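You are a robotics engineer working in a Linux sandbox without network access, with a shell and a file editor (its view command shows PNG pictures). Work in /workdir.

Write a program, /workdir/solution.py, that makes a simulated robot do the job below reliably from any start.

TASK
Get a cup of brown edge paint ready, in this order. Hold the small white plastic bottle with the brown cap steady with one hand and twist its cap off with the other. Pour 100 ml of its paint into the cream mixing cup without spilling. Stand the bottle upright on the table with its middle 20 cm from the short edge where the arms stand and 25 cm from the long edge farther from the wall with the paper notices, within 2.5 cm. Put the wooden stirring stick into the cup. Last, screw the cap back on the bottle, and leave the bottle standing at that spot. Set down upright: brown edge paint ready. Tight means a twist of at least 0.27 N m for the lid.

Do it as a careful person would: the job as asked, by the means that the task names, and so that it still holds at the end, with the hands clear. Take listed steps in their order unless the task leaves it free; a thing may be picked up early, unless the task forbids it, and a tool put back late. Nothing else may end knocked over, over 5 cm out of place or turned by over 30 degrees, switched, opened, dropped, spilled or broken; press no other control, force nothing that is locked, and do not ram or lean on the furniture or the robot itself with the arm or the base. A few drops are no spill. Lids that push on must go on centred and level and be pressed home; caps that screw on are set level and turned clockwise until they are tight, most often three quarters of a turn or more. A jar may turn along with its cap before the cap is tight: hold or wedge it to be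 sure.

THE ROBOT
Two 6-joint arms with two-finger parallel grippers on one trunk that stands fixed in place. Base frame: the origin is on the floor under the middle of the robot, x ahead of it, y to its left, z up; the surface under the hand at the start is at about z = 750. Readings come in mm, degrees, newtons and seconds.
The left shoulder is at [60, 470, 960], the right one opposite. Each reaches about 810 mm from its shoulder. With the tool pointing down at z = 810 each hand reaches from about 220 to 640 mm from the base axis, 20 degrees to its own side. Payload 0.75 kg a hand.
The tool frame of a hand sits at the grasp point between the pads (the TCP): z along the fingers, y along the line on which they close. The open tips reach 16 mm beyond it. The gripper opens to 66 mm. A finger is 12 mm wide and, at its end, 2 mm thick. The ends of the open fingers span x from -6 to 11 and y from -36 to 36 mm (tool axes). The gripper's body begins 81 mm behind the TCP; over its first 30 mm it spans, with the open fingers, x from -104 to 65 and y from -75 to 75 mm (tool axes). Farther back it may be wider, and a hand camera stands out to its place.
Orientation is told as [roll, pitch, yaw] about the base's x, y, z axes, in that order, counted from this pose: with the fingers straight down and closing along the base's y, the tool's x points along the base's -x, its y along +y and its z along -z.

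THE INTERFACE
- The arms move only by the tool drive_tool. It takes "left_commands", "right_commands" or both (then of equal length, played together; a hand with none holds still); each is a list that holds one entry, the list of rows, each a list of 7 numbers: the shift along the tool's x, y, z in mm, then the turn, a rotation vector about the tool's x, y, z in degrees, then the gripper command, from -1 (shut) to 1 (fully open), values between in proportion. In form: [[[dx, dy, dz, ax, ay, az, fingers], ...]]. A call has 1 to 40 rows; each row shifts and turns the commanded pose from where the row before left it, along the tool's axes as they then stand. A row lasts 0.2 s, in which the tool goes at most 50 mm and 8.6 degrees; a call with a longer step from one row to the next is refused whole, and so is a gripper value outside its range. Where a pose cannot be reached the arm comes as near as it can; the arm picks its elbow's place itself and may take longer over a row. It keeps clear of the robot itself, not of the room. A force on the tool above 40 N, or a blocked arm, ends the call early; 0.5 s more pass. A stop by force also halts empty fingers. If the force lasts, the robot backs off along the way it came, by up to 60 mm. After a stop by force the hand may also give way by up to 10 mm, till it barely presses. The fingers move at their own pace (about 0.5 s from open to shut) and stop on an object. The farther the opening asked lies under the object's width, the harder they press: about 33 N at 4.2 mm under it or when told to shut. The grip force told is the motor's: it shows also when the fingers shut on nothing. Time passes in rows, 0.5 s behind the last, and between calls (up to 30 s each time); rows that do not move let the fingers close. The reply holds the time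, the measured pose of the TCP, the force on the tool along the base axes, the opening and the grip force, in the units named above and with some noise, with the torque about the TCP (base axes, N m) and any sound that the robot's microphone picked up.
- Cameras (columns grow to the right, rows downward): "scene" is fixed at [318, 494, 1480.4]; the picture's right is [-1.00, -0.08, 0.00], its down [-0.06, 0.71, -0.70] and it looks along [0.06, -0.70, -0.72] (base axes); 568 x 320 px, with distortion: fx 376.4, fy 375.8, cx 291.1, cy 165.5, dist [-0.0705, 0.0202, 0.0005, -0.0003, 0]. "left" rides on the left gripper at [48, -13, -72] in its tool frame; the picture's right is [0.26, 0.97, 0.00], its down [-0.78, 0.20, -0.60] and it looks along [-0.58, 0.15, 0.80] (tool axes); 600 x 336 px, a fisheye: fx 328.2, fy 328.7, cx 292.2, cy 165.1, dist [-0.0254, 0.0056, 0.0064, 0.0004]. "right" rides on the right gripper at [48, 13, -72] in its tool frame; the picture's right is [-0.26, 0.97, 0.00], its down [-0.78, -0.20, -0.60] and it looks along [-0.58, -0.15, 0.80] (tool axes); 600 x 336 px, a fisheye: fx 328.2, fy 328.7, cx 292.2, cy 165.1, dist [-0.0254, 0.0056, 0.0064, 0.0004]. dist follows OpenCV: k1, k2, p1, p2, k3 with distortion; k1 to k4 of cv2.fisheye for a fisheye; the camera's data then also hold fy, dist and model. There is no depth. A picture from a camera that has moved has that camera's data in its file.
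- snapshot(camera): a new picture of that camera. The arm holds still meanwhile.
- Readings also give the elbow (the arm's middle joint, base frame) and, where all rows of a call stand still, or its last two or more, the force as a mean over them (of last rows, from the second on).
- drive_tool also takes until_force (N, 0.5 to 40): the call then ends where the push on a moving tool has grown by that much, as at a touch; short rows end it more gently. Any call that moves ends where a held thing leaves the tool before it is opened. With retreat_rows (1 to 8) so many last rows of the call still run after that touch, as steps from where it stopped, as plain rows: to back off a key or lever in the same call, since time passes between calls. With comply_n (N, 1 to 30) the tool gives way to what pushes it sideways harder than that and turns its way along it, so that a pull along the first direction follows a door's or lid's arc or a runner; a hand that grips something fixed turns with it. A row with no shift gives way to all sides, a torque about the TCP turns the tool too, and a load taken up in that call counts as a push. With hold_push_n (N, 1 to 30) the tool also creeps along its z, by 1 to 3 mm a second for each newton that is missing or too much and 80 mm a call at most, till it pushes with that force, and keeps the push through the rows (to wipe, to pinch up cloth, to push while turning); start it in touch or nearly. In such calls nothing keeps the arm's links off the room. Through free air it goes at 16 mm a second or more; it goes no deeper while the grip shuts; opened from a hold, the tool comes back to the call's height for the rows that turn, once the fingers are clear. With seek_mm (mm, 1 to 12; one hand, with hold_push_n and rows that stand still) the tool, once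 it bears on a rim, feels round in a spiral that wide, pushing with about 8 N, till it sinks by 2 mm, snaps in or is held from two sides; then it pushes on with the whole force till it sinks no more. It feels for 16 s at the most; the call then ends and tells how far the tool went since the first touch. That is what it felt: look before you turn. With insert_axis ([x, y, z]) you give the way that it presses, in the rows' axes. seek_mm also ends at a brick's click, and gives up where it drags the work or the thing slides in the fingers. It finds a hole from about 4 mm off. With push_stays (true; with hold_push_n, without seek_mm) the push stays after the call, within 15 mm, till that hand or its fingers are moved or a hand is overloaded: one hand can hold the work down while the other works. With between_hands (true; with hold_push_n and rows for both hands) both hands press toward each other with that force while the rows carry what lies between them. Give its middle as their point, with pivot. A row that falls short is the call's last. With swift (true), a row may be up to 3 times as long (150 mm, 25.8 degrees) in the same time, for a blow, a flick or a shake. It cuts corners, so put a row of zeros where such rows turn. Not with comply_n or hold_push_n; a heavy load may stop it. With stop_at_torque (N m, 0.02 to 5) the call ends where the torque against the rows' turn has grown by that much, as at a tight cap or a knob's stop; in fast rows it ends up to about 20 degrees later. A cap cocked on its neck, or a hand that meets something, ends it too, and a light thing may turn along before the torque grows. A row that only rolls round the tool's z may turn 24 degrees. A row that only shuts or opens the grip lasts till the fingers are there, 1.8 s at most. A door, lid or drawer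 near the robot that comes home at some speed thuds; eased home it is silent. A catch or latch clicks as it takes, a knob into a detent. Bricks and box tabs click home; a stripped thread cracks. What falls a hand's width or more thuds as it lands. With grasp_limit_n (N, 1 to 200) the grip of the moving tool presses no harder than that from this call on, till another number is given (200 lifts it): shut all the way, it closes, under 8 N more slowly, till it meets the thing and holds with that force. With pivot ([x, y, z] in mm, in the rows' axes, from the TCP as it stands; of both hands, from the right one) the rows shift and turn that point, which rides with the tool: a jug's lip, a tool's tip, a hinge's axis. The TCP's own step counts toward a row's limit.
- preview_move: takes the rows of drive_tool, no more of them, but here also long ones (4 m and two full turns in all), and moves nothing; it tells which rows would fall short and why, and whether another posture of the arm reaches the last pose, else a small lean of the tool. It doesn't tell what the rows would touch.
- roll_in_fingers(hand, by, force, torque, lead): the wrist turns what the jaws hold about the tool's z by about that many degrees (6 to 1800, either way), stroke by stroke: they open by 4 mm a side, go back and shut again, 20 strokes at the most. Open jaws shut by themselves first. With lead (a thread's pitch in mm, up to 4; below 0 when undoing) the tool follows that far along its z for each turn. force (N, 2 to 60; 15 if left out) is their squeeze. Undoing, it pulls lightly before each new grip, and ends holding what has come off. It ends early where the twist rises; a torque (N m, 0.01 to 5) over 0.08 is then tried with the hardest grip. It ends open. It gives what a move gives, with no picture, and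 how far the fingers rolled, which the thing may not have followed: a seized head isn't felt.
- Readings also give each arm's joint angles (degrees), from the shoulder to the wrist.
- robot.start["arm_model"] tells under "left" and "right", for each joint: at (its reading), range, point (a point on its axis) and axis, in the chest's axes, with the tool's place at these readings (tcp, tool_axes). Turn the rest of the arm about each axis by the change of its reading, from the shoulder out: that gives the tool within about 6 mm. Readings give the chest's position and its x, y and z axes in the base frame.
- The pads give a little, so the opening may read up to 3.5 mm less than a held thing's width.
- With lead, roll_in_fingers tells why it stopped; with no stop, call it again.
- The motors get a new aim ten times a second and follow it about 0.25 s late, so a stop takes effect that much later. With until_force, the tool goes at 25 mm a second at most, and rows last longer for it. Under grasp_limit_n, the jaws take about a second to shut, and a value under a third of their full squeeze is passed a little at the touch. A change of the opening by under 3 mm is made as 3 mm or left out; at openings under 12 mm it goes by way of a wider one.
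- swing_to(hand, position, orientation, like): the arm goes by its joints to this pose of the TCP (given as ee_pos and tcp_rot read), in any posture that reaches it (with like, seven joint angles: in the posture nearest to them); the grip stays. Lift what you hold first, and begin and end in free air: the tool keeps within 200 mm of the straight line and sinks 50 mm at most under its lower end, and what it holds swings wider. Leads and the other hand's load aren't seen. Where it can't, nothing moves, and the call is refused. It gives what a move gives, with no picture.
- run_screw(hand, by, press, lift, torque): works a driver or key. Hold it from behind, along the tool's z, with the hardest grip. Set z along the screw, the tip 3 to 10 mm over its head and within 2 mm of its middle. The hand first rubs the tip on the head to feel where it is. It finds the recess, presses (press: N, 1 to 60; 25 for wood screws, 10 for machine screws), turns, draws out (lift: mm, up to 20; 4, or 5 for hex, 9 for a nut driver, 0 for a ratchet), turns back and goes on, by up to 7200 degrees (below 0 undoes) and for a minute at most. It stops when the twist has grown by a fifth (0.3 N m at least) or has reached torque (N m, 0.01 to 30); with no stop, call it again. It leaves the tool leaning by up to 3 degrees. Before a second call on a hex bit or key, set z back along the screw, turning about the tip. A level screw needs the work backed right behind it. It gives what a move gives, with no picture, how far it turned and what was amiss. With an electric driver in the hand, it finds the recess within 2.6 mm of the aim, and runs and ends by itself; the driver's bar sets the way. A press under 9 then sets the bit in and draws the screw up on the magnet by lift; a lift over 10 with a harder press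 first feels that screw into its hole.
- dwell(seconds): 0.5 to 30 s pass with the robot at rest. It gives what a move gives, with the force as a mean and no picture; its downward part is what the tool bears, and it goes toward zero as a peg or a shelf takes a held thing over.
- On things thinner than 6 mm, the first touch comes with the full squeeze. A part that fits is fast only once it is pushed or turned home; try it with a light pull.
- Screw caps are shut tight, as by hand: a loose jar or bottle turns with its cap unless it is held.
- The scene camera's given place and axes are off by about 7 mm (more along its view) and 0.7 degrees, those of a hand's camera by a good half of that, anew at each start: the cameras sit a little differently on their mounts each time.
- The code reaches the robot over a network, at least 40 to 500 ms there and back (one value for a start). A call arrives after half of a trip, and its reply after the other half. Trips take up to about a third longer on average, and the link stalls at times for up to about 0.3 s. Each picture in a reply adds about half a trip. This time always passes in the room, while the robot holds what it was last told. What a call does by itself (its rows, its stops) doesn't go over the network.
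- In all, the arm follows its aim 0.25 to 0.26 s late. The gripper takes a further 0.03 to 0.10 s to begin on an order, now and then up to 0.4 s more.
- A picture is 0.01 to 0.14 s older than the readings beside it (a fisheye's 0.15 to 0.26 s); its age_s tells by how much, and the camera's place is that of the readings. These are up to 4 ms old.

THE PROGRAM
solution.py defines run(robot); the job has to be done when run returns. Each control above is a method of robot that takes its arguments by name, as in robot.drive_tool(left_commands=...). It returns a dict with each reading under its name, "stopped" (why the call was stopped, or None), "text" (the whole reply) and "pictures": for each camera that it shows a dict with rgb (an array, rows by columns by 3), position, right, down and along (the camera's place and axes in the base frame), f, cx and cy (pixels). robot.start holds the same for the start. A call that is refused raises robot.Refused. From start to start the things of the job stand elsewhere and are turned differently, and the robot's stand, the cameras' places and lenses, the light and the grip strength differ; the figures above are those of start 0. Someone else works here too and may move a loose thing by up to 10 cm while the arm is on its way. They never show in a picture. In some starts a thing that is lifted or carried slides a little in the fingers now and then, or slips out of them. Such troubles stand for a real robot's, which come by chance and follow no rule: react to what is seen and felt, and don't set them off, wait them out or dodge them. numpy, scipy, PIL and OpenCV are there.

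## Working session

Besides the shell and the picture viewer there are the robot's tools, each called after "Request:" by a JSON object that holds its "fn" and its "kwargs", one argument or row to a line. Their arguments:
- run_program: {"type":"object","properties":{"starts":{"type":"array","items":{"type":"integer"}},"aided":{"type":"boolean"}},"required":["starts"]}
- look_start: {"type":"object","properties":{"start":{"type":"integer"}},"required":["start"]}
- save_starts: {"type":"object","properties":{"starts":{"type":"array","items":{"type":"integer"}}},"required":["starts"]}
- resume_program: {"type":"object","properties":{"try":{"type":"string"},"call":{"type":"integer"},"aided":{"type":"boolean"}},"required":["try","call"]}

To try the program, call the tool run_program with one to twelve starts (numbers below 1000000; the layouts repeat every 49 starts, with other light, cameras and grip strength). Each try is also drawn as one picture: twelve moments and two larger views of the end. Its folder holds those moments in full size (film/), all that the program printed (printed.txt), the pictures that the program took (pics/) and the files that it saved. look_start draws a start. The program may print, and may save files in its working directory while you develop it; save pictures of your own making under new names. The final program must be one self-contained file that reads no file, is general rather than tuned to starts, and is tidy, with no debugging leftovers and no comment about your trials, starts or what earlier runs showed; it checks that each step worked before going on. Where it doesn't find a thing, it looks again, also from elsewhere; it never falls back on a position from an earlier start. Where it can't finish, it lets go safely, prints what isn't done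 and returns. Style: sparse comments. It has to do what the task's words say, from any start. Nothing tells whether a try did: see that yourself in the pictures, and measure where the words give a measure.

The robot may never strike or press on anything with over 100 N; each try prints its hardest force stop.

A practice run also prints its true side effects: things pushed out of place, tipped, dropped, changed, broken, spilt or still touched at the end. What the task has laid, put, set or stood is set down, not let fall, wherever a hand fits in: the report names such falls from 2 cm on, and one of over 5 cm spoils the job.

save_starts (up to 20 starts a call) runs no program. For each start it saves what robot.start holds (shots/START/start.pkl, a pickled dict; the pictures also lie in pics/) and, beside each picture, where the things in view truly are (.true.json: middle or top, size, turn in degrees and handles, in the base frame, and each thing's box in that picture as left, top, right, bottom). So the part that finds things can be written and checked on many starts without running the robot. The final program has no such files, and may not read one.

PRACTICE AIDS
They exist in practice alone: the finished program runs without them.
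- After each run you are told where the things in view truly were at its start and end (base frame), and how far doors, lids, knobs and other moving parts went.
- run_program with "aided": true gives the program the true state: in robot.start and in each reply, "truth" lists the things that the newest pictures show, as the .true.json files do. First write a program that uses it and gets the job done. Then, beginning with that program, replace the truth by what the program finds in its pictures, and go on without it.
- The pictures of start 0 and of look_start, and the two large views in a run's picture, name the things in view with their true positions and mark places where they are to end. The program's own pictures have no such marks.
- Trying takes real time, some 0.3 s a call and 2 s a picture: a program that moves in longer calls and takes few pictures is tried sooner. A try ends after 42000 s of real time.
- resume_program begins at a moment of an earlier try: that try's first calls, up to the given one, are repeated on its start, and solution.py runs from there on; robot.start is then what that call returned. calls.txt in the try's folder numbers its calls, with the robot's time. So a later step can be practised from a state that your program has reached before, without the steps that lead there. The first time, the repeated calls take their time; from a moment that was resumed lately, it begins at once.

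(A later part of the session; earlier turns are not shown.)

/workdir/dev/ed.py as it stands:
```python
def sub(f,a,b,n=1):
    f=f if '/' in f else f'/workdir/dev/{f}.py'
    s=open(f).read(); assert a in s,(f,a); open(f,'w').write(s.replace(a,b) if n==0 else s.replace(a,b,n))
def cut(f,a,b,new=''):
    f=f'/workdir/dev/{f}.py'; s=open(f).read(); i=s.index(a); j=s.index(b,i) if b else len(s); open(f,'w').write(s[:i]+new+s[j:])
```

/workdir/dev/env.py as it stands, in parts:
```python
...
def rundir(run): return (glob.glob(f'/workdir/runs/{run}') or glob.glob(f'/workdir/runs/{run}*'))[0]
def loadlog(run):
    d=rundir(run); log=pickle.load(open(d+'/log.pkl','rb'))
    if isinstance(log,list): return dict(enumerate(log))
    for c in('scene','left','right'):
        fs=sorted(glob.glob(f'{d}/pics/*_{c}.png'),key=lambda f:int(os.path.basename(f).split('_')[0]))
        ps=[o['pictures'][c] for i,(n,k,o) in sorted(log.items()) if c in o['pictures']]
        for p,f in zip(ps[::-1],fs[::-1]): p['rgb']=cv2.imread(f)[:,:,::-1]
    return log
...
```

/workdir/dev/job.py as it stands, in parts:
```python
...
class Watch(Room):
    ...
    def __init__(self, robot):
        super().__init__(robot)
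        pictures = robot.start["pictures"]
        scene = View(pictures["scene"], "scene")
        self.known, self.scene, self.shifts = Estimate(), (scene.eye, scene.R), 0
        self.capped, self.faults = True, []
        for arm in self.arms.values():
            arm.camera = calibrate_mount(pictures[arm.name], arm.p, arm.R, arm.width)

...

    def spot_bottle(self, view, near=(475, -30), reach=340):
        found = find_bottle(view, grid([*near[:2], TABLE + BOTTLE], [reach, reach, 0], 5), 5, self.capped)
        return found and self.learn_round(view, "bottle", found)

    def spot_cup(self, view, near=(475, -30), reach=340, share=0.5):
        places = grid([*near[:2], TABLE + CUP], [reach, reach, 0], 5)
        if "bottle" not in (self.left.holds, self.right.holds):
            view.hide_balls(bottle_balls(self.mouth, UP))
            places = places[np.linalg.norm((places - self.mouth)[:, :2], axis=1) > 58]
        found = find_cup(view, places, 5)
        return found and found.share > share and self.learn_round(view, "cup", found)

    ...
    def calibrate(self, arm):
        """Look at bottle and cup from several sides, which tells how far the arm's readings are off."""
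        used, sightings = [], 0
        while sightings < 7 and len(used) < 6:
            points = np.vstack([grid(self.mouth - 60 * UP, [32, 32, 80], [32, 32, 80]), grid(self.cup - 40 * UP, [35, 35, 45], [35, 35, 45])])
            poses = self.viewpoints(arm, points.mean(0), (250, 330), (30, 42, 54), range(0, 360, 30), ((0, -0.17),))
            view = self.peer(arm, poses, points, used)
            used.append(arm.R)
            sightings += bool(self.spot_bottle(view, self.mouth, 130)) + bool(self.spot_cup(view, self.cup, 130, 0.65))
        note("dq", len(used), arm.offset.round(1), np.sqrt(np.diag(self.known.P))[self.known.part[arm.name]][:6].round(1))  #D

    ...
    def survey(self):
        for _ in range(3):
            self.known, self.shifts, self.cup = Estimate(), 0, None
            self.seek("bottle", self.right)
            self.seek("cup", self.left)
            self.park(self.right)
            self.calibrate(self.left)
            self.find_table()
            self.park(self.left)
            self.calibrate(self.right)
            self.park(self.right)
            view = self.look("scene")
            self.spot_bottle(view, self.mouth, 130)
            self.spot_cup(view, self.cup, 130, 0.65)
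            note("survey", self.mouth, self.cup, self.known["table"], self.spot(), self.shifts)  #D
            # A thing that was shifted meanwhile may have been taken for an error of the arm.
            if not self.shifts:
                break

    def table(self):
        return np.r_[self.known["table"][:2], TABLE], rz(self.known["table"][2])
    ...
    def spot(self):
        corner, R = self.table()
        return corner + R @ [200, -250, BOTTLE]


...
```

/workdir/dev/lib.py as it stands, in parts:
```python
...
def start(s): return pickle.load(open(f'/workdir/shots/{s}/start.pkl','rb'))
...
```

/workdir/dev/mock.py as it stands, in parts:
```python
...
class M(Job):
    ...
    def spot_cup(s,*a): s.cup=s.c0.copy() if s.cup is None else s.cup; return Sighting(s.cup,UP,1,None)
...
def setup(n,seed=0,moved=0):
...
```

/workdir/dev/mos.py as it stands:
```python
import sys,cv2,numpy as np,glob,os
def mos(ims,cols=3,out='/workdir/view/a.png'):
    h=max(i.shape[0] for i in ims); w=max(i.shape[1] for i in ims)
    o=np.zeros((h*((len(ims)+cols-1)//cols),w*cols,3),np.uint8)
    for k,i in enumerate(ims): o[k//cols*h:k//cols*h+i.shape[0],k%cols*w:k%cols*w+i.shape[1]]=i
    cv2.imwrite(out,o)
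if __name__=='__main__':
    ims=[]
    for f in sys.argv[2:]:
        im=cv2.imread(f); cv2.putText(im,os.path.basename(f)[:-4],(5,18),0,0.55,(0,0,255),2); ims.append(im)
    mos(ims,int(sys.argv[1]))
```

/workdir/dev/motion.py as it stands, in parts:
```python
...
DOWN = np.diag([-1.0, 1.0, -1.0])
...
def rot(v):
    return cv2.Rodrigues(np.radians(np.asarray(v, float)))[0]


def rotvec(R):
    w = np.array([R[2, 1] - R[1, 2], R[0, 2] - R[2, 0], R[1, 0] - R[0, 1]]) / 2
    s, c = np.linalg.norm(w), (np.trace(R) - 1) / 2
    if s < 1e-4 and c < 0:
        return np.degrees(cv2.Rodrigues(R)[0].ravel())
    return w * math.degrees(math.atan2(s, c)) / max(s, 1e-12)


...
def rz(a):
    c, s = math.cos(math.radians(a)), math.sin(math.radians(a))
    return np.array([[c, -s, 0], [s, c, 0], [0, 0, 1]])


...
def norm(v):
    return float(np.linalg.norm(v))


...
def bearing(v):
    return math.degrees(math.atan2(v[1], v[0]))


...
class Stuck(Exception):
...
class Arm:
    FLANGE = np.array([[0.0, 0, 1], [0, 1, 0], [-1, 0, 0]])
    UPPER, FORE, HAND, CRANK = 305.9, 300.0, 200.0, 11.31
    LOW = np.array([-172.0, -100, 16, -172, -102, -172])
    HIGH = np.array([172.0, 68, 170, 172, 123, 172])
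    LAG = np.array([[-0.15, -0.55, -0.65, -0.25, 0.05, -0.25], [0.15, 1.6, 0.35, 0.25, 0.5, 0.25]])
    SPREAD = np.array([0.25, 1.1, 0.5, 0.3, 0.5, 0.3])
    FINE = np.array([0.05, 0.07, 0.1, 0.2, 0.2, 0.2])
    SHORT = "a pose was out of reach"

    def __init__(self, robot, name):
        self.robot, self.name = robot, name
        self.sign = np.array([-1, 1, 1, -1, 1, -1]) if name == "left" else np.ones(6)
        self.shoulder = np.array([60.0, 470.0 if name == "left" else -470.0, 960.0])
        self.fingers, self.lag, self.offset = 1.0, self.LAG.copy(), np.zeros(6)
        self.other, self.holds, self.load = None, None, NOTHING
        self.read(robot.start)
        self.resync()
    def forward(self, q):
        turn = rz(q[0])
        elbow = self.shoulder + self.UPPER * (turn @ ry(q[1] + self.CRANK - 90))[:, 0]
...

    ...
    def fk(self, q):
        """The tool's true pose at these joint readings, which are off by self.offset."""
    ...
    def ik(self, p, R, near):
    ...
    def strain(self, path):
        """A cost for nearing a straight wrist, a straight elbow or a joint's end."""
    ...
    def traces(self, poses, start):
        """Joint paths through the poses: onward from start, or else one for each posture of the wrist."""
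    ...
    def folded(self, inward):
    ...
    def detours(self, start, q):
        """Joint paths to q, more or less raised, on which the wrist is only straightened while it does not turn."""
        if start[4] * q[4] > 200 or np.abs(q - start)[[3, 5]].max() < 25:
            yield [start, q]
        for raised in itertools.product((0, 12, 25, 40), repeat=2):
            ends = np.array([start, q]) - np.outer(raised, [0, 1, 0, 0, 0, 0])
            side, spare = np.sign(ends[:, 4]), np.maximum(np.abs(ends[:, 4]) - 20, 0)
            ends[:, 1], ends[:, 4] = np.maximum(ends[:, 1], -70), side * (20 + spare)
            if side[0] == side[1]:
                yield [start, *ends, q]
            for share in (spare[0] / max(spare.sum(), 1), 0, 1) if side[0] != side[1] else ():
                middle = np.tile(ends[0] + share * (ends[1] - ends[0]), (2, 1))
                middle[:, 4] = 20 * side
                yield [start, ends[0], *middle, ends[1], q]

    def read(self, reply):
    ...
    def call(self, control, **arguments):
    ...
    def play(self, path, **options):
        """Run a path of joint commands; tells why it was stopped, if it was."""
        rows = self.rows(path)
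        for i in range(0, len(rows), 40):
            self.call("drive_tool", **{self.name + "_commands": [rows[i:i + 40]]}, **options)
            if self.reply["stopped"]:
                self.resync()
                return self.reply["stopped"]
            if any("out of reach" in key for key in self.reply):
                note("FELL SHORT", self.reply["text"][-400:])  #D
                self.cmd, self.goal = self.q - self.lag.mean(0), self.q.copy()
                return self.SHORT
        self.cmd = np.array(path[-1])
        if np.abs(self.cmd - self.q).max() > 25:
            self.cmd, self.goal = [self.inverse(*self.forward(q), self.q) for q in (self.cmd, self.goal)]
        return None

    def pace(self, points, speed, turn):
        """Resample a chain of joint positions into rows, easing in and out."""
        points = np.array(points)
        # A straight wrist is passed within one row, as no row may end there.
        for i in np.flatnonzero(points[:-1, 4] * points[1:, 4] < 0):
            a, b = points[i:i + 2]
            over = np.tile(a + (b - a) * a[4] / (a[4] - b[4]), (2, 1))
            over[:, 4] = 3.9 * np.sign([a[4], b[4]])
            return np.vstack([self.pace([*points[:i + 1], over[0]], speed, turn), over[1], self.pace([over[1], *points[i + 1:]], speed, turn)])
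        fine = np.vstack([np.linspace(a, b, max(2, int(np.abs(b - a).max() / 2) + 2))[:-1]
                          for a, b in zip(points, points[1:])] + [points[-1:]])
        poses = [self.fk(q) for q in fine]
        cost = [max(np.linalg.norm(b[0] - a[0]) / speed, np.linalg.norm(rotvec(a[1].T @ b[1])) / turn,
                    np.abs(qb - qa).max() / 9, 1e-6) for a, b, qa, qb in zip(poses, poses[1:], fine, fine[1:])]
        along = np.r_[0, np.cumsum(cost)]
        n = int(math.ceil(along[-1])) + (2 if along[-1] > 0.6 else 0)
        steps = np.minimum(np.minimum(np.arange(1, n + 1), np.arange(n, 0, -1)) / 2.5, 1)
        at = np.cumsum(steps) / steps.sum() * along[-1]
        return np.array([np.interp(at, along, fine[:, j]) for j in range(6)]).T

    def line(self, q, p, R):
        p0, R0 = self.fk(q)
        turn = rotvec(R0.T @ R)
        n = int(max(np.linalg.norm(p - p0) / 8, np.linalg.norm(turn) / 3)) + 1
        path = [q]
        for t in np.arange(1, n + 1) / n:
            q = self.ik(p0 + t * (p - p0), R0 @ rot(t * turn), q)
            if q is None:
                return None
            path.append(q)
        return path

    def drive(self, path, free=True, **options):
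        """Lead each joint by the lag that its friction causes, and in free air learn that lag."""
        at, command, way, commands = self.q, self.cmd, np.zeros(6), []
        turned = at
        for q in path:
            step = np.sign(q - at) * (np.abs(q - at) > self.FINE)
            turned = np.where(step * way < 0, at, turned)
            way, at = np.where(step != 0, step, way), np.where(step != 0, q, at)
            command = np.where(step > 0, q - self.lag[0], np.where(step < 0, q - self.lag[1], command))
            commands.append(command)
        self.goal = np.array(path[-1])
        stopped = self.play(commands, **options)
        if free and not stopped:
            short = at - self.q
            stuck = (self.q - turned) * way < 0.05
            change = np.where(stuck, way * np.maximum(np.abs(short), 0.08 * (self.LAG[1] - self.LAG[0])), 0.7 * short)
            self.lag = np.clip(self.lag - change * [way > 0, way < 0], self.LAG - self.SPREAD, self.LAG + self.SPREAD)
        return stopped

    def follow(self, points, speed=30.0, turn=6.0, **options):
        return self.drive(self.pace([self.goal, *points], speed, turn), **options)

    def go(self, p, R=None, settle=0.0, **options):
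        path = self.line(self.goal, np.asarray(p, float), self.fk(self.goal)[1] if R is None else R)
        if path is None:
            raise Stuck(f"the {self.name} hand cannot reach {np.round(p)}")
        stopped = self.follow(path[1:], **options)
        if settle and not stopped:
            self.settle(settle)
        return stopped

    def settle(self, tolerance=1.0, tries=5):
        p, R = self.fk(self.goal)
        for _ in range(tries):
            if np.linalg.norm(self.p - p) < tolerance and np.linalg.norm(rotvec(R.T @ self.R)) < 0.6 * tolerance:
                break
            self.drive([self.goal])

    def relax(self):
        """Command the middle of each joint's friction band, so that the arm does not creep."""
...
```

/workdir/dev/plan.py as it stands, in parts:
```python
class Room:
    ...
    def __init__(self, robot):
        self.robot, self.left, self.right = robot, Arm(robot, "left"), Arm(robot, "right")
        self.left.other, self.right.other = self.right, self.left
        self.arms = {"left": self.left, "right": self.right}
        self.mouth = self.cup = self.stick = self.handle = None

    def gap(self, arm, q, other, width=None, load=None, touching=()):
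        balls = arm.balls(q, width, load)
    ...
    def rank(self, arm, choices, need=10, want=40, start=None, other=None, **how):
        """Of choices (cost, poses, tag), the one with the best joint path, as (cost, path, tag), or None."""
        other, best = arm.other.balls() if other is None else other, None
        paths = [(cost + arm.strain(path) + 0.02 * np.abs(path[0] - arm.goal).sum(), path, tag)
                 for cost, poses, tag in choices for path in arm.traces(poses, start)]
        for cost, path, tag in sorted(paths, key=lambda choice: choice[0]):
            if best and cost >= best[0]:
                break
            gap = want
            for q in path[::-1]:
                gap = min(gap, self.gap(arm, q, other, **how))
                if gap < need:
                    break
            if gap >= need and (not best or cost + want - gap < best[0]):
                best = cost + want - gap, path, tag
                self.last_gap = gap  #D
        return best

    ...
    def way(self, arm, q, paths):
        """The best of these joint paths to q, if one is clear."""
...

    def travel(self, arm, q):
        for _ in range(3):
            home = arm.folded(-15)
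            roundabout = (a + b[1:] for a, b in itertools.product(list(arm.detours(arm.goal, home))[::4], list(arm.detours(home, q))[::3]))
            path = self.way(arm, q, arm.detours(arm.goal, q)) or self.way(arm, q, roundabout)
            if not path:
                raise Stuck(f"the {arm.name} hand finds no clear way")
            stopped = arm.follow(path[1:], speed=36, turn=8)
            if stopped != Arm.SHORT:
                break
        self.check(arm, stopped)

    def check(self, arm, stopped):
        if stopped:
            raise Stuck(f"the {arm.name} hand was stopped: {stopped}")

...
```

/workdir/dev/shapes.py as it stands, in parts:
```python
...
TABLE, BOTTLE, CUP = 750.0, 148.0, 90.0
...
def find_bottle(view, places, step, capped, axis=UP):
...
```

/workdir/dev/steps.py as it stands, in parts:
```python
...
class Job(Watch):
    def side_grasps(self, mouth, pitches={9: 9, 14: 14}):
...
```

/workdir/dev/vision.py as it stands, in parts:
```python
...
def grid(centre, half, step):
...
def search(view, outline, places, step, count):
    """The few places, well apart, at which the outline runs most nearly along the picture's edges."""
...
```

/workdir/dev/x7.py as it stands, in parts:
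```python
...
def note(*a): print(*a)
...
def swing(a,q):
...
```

```bash
cd /workdir; cat > dev/q4.py <<'E'
import sys; sys.argv=sys.argv[:1]; __name__='x'
exec(open('/workdir/dev/mock.py').read())
for n in range(49):
    j=setup(n); j.mouth,j.cup=j.m0,j.c0; j.known['table'][:]=j.t0; s=j.spot(); j.left.follow([j.left.folded(10)]); j.right.follow([j.right.folded(10)])
    def cost(sp,cup):
        j.cup=cup; b=j.rank(j.left,j.side_grasps(sp),need=2,width=66,touching=('bottle','arm'))
        return (round(b[0]),round(j.last_gap),round(bearing(b[2][:,2])-bearing(sp-j.left.shoulder))) if b else (200,0,0)
    c0=cost(s,j.c0)
    if c0[0]<38: continue
    D=[rz(a)[:,0] for a in range(0,360,45)]
    print(n,(j.c0-s)[:2].round(),c0,'spot+8',min(cost(s+8*d,j.c0) for d in D),'spot+12',min(cost(s+12*d,j.c0) for d in D),'cup 25',min(cost(s,j.c0+25*d) for d in D),'cup 34',min(cost(s,j.c0+34*d) for d in D),flush=True)
E
OMP_NUM_THREADS=1 python dev/q4.py
```

```text
4 [  2. 108.] (50, 20, 55) spot+8 (46, 20, 49) spot+12 (45, 21, 46) cup 25 (40, 25, 34) cup 34 (38, 27, 31)
12 [-2. 94.] (80, 2, 52) spot+8 (71, 4, 46) spot+12 (67, 4, 43) cup 25 (51, 10, 34) cup 34 (44, 23, 40)
15 [-16. 124.] (60, 17, 49) spot+8 (55, 17, 46) spot+12 (54, 17, 43) cup 25 (43, 24, 40) cup 34 (40, 25, 37)
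19 [-19. 115.] (51, 16, 52) spot+8 (48, 19, 49) spot+12 (46, 20, 49) cup 25 (43, 23, 40) cup 34 (41, 25, 37)
25 [  9. 157.] (49, 26, 31) spot+8 (44, 28, 28) spot+12 (42, 27, 28) cup 25 (30, 38, 22) cup 34 (25, 40, 19)
33 [ -1. 122.] (200, 0, 0) spot+8 (200, 0, 0) spot+12 (76, 8, 31) cup 25 (64, 19, 28) cup 34 (55, 28, 28)
```

```bash
cd /workdir; grep -c raked runs/024*/notes.txt runs/030*/notes.txt | grep -v ":0"; python dev/jumps.py 024; python dev/jumps.py 030
```

```text
runs/024_start21/notes.txt:1
runs/030_start1041/notes.txt:2
runs/030_start5019/notes.txt:1
024_start1 lid@281-291 right[-3. -4.  0.]
024_start17 lid@89-93 right[ 4. -6. -0.]; bottle@164-167 left[-8. -5. -1.]; stick@210-212 left[-0. 11. -6.]; lid@243-246 right[-6.  9.  1.]; lid@263-273 right[11. -9. -1.]
024_start2 stick@193-195 left[ 4. -1.  3.]
024_start20 
024_start21 bottle@60-64 [-2. 25. 15.]; bottle@64-70 [  2.  -2. -15.]; lid@199-202 right[-2. -5.  2.]; stick@214-231 [-17.  41.   0.]; stick@257-259 left[ 1. -2.  6.]
024_start29 lid@209-211 right[ 6.  1. -1.]; lid@233-243 right[-7. -2.  0.]
024_start38 bottle@61-65 left[ 2. -0. -7.]; bottle@175-178 left[ 4.  4. -0.]; stick@209-211 left[ 3. -5.  4.]; lid@273-290 right[-5.  2.  1.]
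024_start40 stick@197-199 left[ 5. -3. -3.]; lid@241-246 right[ 3. -4. -2.]
024_start46 lid@95-99 right[-7.  1.  2.]; bottle@173-176 left[6. 5. 0.]; lid@173-176 right[ 2. -7.  0.]; stick@209-211 left[10. -1.  2.]; lid@240-244 right[ 7.  6. -1.]
024_start7 stick@190-192 left[-3.  4.  1.]; lid@223-226 right[-4.  5.  1.]
030_start10036 stick@173-180 [ 30. -53.   0.]
030_start1041 cup@40-45 [39. 19.  0.]; lid@106-110 right[-5. -4. -3.]; bottle@110-112 left[ 6. -2.  4.]; lid@170-173 right[ 3. -3.  7.]
030_start2042 cup@98-103 [36. 20.  0.]; bottle@123-126 [-37.  48.  14.]; bottle@126-132 [  1.  -2. -14.]; lid@192-195 right[-12.   1.  -1.]; bottle@197-200 left[-5. -2. -1.]; bottle@266-269 left[7. 6. 1.]; bottle@269-273 left[-2. -5.  5.]; stick@305-307 left[ 9. -2.  3.]; lid@349-352 right[13. -4. -0.]; lid@366-374 right[-11.   6.  -0.]
030_start3058 bottle@54-61 [-109.   -8.   15.]; bottle@61-67 [  3.  -2. -15.]; lid@204-207 right[ 3. -8.  5.]; stick@246-248 left[-0.  4.  7.]; lid@287-292 right[-0.  9.  5.]; lid@313-321 right[-4. -5. -1.]
030_start4007 bottle@170-173 left[4. 4. 0.]; stick@207-209 left[ 4. -6.  6.]; lid@262-270 right[-6.  4.  0.]
030_start5019 lid@172-175 right[-3. -8.  0.]; stick@189-204 [-9. 38.  0.]; stick@227-229 left[ 4. -3.  4.]; lid@259-261 right[3. 5. 3.]; lid@279-292 right[-7.  3. -0.]
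030_start6073 lid@96-100 right[-5. -1.  1.]; bottle@165-168 left[5. 3. 0.]; lid@165-168 right[ 1. -7.  3.]; stick@199-201 left[9. 1. 5.]; lid@246-250 right[ 7.  6. -2.]; lid@264-272 right[-12.  -3.   0.]
030_start7011 cup@37-42 [40. 20.  0.]; cup@42-47 [-9.  8. -3.]; lid@160-163 right[-1. -4.  4.]; lid@225-228 right[-0.  7.  3.]; lid@248-262 right[-1. -6.  1.]
030_start8029 lid@104-108 right[2. 4. 4.]; stick@227-229 left[ 2. -5. -4.]; lid@273-275 right[-1. -6. -2.]; lid@294-302 right[1. 7. 1.]
030_start9056 bottle@127-129 left[-7. -2. -1.]; bottle@164-168 left[3. 4. 1.]; stick@194-196 left[ 5. -3. -2.]
```

```bash
cd /workdir; python dev/notes.py 030_start10036 take_stick dip_stick | grep -v " learn .*True" | cut -c1-150;  python dev/q1.py 030_start10036 172 181 | cut -c1-200; python dev/notes.py 030_start2042 survey make_room | cut -c1-130 | grep -B1 -A1 "False" | head -40
```

```text
>> /workdir/runs/030_start10036
#169 220s ===== take_stick
   T bottle[453, -40, 824]/0 cup[584, 129, 795]/0 stick[327, 40, 752]/0 lid[228, -442, 995]/4
#170 220s stick [346.71 50.91 23.69]
#170 220s plan the stick 9 gap 39 (0, 0, 30)
#173 229s stick True [343.45 55.31 26.89] [0.16 0.66]
   T stick[357, -13, 752]/0
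#180 236s stick False [343.45 55.31 26.89] [0.13 0.37]
#186 242s down 13 [ 0.9 -0.6 -7.7] [-6. 13. 12.]
#189 245s stick width 0.0 [-4.23 10.82 7.78] [ 1.07 -0.77 2.28]
#192 250s plan the stick 2 gap 40 (0, 0, 30)
#195 251s stick True [399.29 7.63 26.08] [0.12 0.55]
#195 251s plan the stick 7 gap 40 (0, 0, 30)
#198 255s stick True [387.65 2.58 26.2 ] [0.09 0.43]
#203 260s stick True [354.35 -12.97 25.75] [0.23 0.9 ]
#207 265s down 13 [ 0.2 -0.7 -7.4] [-9. 30. 12.]
#210 268s stick width 12.8 [-5.2 17.62 5.16] [ 0.44 -1.21 2.56]
172 drive_tool 32 [296.8, 26.7, 857.6] [-2.2, -30.3, 27.2] [ 73.4  38.2  77.2 -32.   71.2 112.3] 32.0 [1.5, -2.6, 0.8] []
173 snapshot {'camera': 'left'} [('bottle', array([453., -40., 824.]), 0), ('ng cup', array([584., 129., 795.]), 0), ('lid', array([ 228., -442.,  995.]), 4)]
174 drive_tool 9 [292.8, 29.6, 799.4] [-1.9, -30.2, 30.2] [ 73.6  44.4  78.1 -32.5  67.  118.6] 32.0 [-1.0, 4.7, 5.2] []
175 drive_tool 1 [294.2, 28.2, 799.6] [-2.3, -30.0, 30.4] [ 73.4  44.4  77.9 -32.5  66.7 118.7] 32.0 [-5.5, 15.5, 4.6] []
176 drive_tool 1 [295.0, 28.6, 799.0] [-2.3, -30.0, 30.6] [ 73.3  44.5  77.8 -32.5  66.8 118.7] 32.0 [-2.0, 6.0, 2.5] []
177 drive_tool 1 [294.8, 29.4, 799.0] [-2.1, -30.0, 30.6] [ 73.3  44.5  77.7 -32.4  67.  118.8] 32.0 [-1.5, 8.4, 2.4] []
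178 drive_tool 1 [294.7, 29.7, 799.0] [-2.0, -30.1, 30.6] [ 73.3  44.5  77.7 -32.4  67.1 118.8] 32.0 [-0.9, 7.9, 2.2] []
179 drive_tool 1 [293.7, 29.8, 799.2] [-1.8, -30.1, 30.6] [ 73.4  44.6  77.7 -32.4  67.3 118.8] 32.0 [-3.8, 14.1, 3.4] []
180 snapshot {'camera': 'left'} [('bottle', array([453., -40., 824.]), 0), ('ng cup', array([584., 129., 795.]), 0), ('lid', array([ 228., -441.,  995.]), 4)]
181 drive_tool 4 [292.2, 30.0, 778.6] [-1.7, -30.2, 30.1] [ 73.7  46.8  78.  -33.   65.4 120.1] 32.0 [0.4, -0.2, 5.0] []
#3 4s plan look 17 gap 50 [-35. 31. 76. -43. 71. 55.]
#5 9s learn left bottle False [ -2.8 104.9 -3.4 0.7 -0.5] 35.5
#5 9s learn left cup True [-2.2 8.7 -6.6 -2.5 -1.1] 12.8
#5 9s plan look 23 gap 50 [-31. 51. 64. -88. 63. -99.]
#7 16s learn left bottle False [-12.9 -79.6 -5.7 -2. 1.4] 53.9
#7 16s learn left cup True [-3.1 -5.3 -0.6 -0.8 1.2] 8.6
--
#29 72s plan look 17 gap 50 [-35. 31. 76. -43. 71. 55.]
#31 79s learn left bottle False [ -4. 107.4 -1.1 0.6 -0.5] 38.7
#31 79s learn left cup True [-2.6 10.1 -6.3 -2.4 -1. ] 11.6
#31 79s plan look 21 gap 50 [-31. 51. 63. -87. 63. -99.]
#33 86s learn left bottle False [-12.4 -83.5 -8.5 -2.5 1.4] 65.9
#33 86s learn left cup True [-2.4 -5.7 -1. -0.6 1.2] 8.6
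--
#56 144s plan look 17 gap 50 [-35. 31. 76. -43. 71. 55.]
#58 148s learn left bottle False [ -3.6 110.1 -1.5 0.3 -0.1] 36.9
#58 148s learn left cup True [-3.6 9.8 -7.2 -2.5 -1.4] 12.1
#58 148s plan look 21 gap 50 [-31. 51. 63. -87. 63. -99.]
#60 156s learn left bottle False [-12.7 -83.4 -7.3 -2. 1.3] 52.6
#60 156s learn left cup True [-2.5 -6.1 -1.1 -0.8 1.1] 9.1
--
#71 190s plan look 14 gap 50 [ -5. -11. 152. 84. 68. 6.]
#73 194s learn right bottle False [ 2. 2. -1. 3.8 -2.5] 28.4
#73 194s learn right cup True [10.9 4.2 4.8 -2.1 0.5] 10.7
```

```bash
cd /workdir; python dev/notes.py 030_start2042 survey make_room | cut -c1-130 | sed -n '2,8p;9,24p'; cat > dev/q5.py <<'E'
PARTS=['motion','body','vision','shapes']; exec(open('/workdir/dev/env.py').read())
ims=[]
for run,i in (('030_start2042',5),('030_start2042',7),('030_start5019',None)):
    log=loadlog(run)
    if i is None:
        import re; i=int(re.search(r'#(\d+) \d+s learn left bottle False',open(rundir(run)+'/notes.txt').read()).group(1))
    ims.append(log[i][2]['pictures']['left']['rgb'][:,:,::-1].copy()); print(run,i)
mos(ims,3)
E
python dev/q5.py
```

```text
#0 0s ===== survey
   T bottle[351, -265, 824]/0 cup[449, -18, 795]/0 stick[350, -152, 752]/0 lid[351, -265, 893]/0
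#1 0s learn scene bottle True [-352.6 254.4 0.1 -0.5 0.3] 2.1
#2 0s learn scene cup True [-451.2 10.9 0.1 0.1 0.2] 2.3
#3 4s plan look 17 gap 50 [-35. 31. 76. -43. 71. 55.]
#5 9s learn left bottle False [ -2.8 104.9 -3.4 0.7 -0.5] 35.5
#5 9s learn left cup True [-2.2 8.7 -6.6 -2.5 -1.1] 12.8
#5 9s plan look 23 gap 50 [-31. 51. 64. -88. 63. -99.]
#7 16s learn left bottle False [-12.9 -79.6 -5.7 -2. 1.4] 53.9
#7 16s learn left cup True [-3.1 -5.3 -0.6 -0.8 1.2] 8.6
#7 16s plan look 27 gap 50 [-27. 40. 88. -89. 77. 0.]
#9 20s learn left bottle True [-2.2 -1.5 1.8 -1.1 0.2] 1.2
#9 20s learn left cup True [-1.1 -4.5 -1.3 -1. -0.3] 5.2
#9 20s plan look 36 gap 50 [ -91. 41. 68. -108. -64. -45.]
#11 28s learn left cup True [ 5.1 -11. -0.8 0.5 -0.2] 5.5
#11 28s dq 4 [ 0.2 0.2 -0.4 1.9 2.1 -0.9] [0.7 0.3 0.4 0.2 0.2 0.5]
#11 28s plan look 6 gap 50 [-50. 25. 73. -25. 96. -39.]
#13 34s corner [251.28 111.63 0.77 0.84] 40 24
#13 34s plan look 3 gap 50 [-60. 48. 55. -5. 102. 11.]
#15 37s corner [249.82 110.87 0.67 0.7 ] 40 37
#15 37s learn left table True [-249.8 -110.9 -0.7 -0.7] 0.8
#16 44s plan look 16 gap 50 [ -5. -9. 150. 88. 69. 6.]
#18 48s learn right bottle True [17.1 5.1 11.5 -2.6 0.6] 2.3
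030_start2042 5
030_start2042 7
030_start5019 9
```

View /workdir/view/a.png

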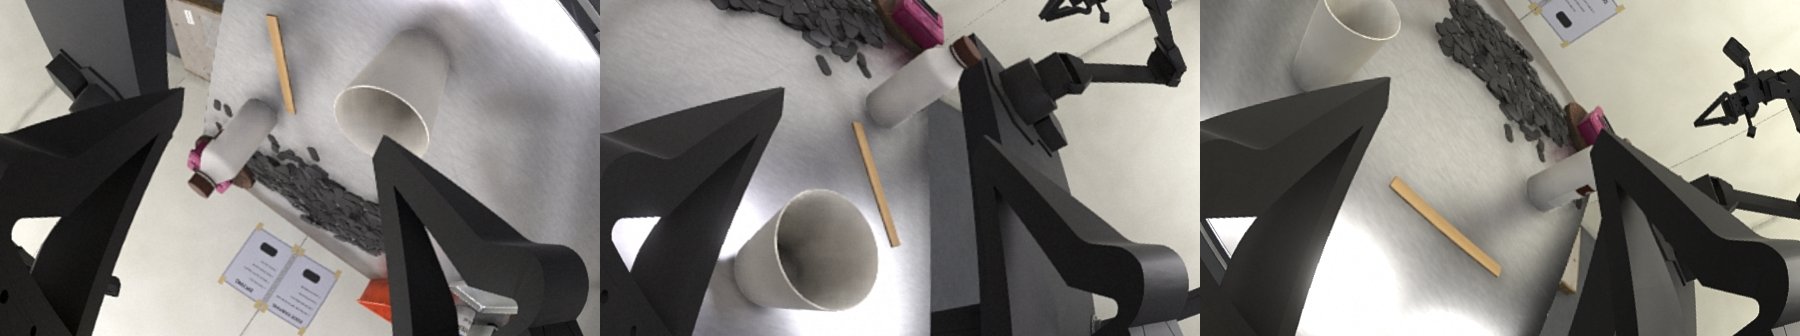

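```bash
cd /workdir; grep -h -- "-> " runs/030*/notes.txt | cut -d' ' -f3- | sort | uniq -c; for d in runs/030*; do grep " watch " $d/notes.txt | head -4 | sed 's/\s\+/ /g' | awk -F'] ' '{printf "%s] | ", $2}'; echo; done; for d in runs/030*; do grep " pour [0-9]" $d/notes.txt | awk '$6>2{print $5,$6; exit}'; done | tr '\n' ';'; cp -r dev /tmp/dev_030
```

```text
      9 -> True
0.95 0.89 [ 0.01 24. ]] | 0.94 0.92 [ 0. 28.]] | 0.9 0.8 [ 0.01 34. ]] | 0.87 0.8 [ 0.01 14. ]] | 
1.0 None [ 0. 34.]] | 0.99 0.67 [ 0. 34.]] | 1.0 None [ 0. 34.]] | 1.0 0.66 [ 0. 36.]] | 
1.0 None [ 0. 36.]] | 0.98 0.63 [ 0. 36.]] | 0.96 0.66 [ 0. 36.]] | 1.0 0.65 [ 0. 36.]] | 
0.94 0.87 [ 0. 28.]] | 0.91 0.87 [ 0. 30.]] | 0.9 0.81 [ 0. 32.]] | 0.86 0.86 [ 0. 30.]] | 
0.94 0.89 [ 0. 14.]] | 0.93 0.83 [ 0. 20.]] | 0.93 0.88 [ 0. 28.]] | 0.88 0.97 [ 0. 20.]] | 
0.98 None [ 0. 36.]] | 0.95 None [ 0. 36.]] | 0.95 0.76 [ 0. 36.]] | 0.95 0.84 [ 0. 36.]] | 
0.94 0.91 [ 0. 28.]] | 0.94 0.87 [ 0. 28.]] | 0.92 0.86 [ 0. 28.]] | 0.91 0.84 [ 0. 28.]] | 
0.97 None [ 0. 36.]] | 0.96 0.69 [ 0. 36.]] | 0.97 0.65 [ 0. 34.]] | 0.97 0.69 [ 0. 34.]] | 
0.95 None [ 0.01 36. ]] | 0.95 0.67 [ 0. 36.]] | 0.95 0.71 [ 0. 32.]] | 0.94 0.67 [ 0. 36.]] | 
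0.93 0.88 [ 0. 30.]] | 0.96 0.84 [ 0. 22.]] | 0.95 0.83 [ 0.01 12. ]] | 0.92 0.82 [ 0.01 10. ]] | 
82.4 22.8;74.5 2.7;82.4 10.7;82.4 11.1;84.7 15.2;80.2 2.2;81.3 7.4;83.5 7.3;81.3 2.3;83.5 7.2;
```

```bash
cd /workdir; cat > /tmp/e1.py <<'E'
import sys; sys.path.insert(0,'/workdir/dev')
from ed import *
# ---- motion
sub('motion','''    SHORT = "a pose was out of reach"\n''','')
sub('motion','''        if start[4] * q[4] > 200 or np.abs(q - start)[[3, 5]].max() < 25:''','''        if start[4] * q[4] > (200 if np.abs(q - start)[[3, 5]].max() > 25 else 0):''')
cut('motion','''            if any("out of reach" in key''','''        self.cmd = np.array(path[-1])''','''            if any("out of reach" in key for key in self.reply):
                note("FELL SHORT", [v for k, v in self.reply.items() if "reach" in k])  #D
                return self.swing(self.q) or "a pose was out of reach"
''')
sub('motion','''    def pace(self, points, speed, turn):''','''    def swing(self, q):
        """Go to q by the joints, which also sets the commanded pose anew."""
        command = q - self.lag.mean(0)
        p, R = self.forward(command)
        R = R @ DOWN
        angles = [bearing(R[2, :0:-1]), -math.degrees(math.asin(np.clip(R[2, 0], -1, 1))), bearing(R[:, 0])]
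        self.call("swing_to", hand=self.name, position=p.tolist(), orientation=angles, like=np.insert(q * self.sign, 2, 0).tolist())
        self.cmd, self.goal = (self.q, self.q) if self.reply["stopped"] else (command, q)
        return self.reply["stopped"]

    def pace(self, points, speed, turn):''')
cut('motion','''        # A straight wrist is passed within one row''','''        fine = np.vstack(''','')
cut('motion','''    def line(self, q, p, R):''','''    def drive(self''','''    def line(self, p, R):
        """The joint path along a straight line to this pose, as far as the arm reaches, and what share of the line that is."""
        path, (p0, R0) = [self.goal], self.fk(self.goal)
        turn = rotvec(R0.T @ R)
        n = int(max(norm(p - p0) / 8, norm(turn) / 3)) + 1
        for t in np.arange(1, n + 1) / n:
            q = self.ik(p0 + t * (p - p0), R0 @ rot(t * turn), path[-1])
            if q is None:
                break
            path.append(q)
        return path, (len(path) - 1) / n

''')
cut('motion','''    def follow(self''','''    def settle(''','''    def follow(self, points, speed=30.0, turn=6.0, **options):
        points = np.array([self.goal, *points])
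        # Rows cannot take the wrist through straight.
        for i in np.flatnonzero(points[:-1, 4] * points[1:, 4] < 0):
            a, b = points[i:i + 2]
            before, after = [a + (b - a) * np.clip((a[4] - bend * np.sign(a[4])) / (a[4] - b[4]), 0, 1) for bend in (20, -20)]
            return (self.follow([*points[1:i + 1], before], speed, turn, **options) or self.swing(after)
                    or self.follow(points[i + 1:], speed, turn, **options))
        return self.drive(self.pace(points, speed, turn), **options)

    def go(self, p, R=None, settle=0.0, least=1.0, **options):
        path, share = self.line(np.asarray(p, float), self.fk(self.goal)[1] if R is None else R)
        if share < least:
            raise Stuck(f"the {self.name} hand cannot reach {np.round(p)}")
        stopped = self.follow(path[1:], **options)
        if settle and not stopped:
            self.settle(settle)
        return stopped

''')
# ---- plan
cut('plan','''    def travel(self''','''    def check(self''','''    def travel(self, arm, q):
        home = arm.folded(-15)
        roundabout = (a + b[1:] for a, b in itertools.product(list(arm.detours(arm.goal, home))[::4], list(arm.detours(home, q))[::3]))
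        path = self.way(arm, q, arm.detours(arm.goal, q)) or self.way(arm, q, roundabout)
        if not path:
            raise Stuck(f"the {arm.name} hand finds no clear way")
        self.check(arm, arm.follow(path[1:], speed=36, turn=8))

''')
sub('plan','''        self.mouth = self.cup = self.stick = self.handle = None
''','''        self.mouth = self.cup = self.stick = self.handle = None
        self.setbacks, self.dice = 0, np.random.default_rng(0)
''')
sub('plan','''        paths = [(cost + arm.strain(path) + 0.02 * np.abs(path[0] - arm.goal).sum(), path, tag)
                 for cost, poses, tag in choices for path in arm.traces(poses, start)]
''','''        # After a setback, other ways and narrower ones are tried, too.
        need, whim = need * (1 - 0.2 * self.setbacks), lambda: 5 * self.setbacks * self.dice.uniform(-1, 1)
        paths = [(cost + whim() + arm.strain(path) + 0.02 * np.abs(path[0] - arm.goal).sum(), path, tag)
                 for cost, poses, tag in choices for path in arm.traces(poses, start)]
''')
# ---- job
sub('job','''    def spot_bottle(self, view, near=(475, -30), reach=340):
        found = find_bottle(view, grid([*near[:2], TABLE + BOTTLE], [reach, reach, 0], 5), 5, self.capped)
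''','''    def places(self, view, name, near, reach):
        """Where the thing's top may seem to be, given how little is known of a hand camera's tilt."""
        tilt = math.sqrt(np.diag(self.known.P)[self.known.part[view.camera]][4])
        return grid([*near[:2], self.HEIGHT[name]], [reach, reach, 12 * tilt * view.fisheye], [5, 5, 8])

    def spot_bottle(self, view, near=(475, -30), reach=340):
        found = find_bottle(view, self.places(view, "bottle", near, reach), 5, self.capped)
''')
sub('job','''        places = grid([*near[:2], TABLE + CUP], [reach, reach, 0], 5)
''','''        places = self.places(view, "cup", near, reach)
''')
sub('job','''bool(self.spot_bottle(view, self.mouth, 130)) + bool(self.spot_cup(view, self.cup, 130, 0.65))''','''bool(self.spot_bottle(view, self.mouth, 60)) + bool(self.spot_cup(view, self.cup, 60, 0.65))''')
sub('job','''            if not self.shifts:
                break
''','''            if not self.shifts:
                break
        self.cup_home = self.cup
''')
sub('job','''        self.capped, self.faults = True, []
''','''        self.capped, self.cup_home, self.faults = True, None, []
''')
E
python /tmp/e1.py; grep -n "SHORT\|\.line(" dev/{motion,plan,job,steps,finish}.py
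```

```text
dev/motion.py:203:                note("FELL SHORT", [v for k, v in self.reply.items() if "reach" in k])  #D
dev/motion.py:276:        path, share = self.line(np.asarray(p, float), self.fk(self.goal)[1] if R is None else R)
```

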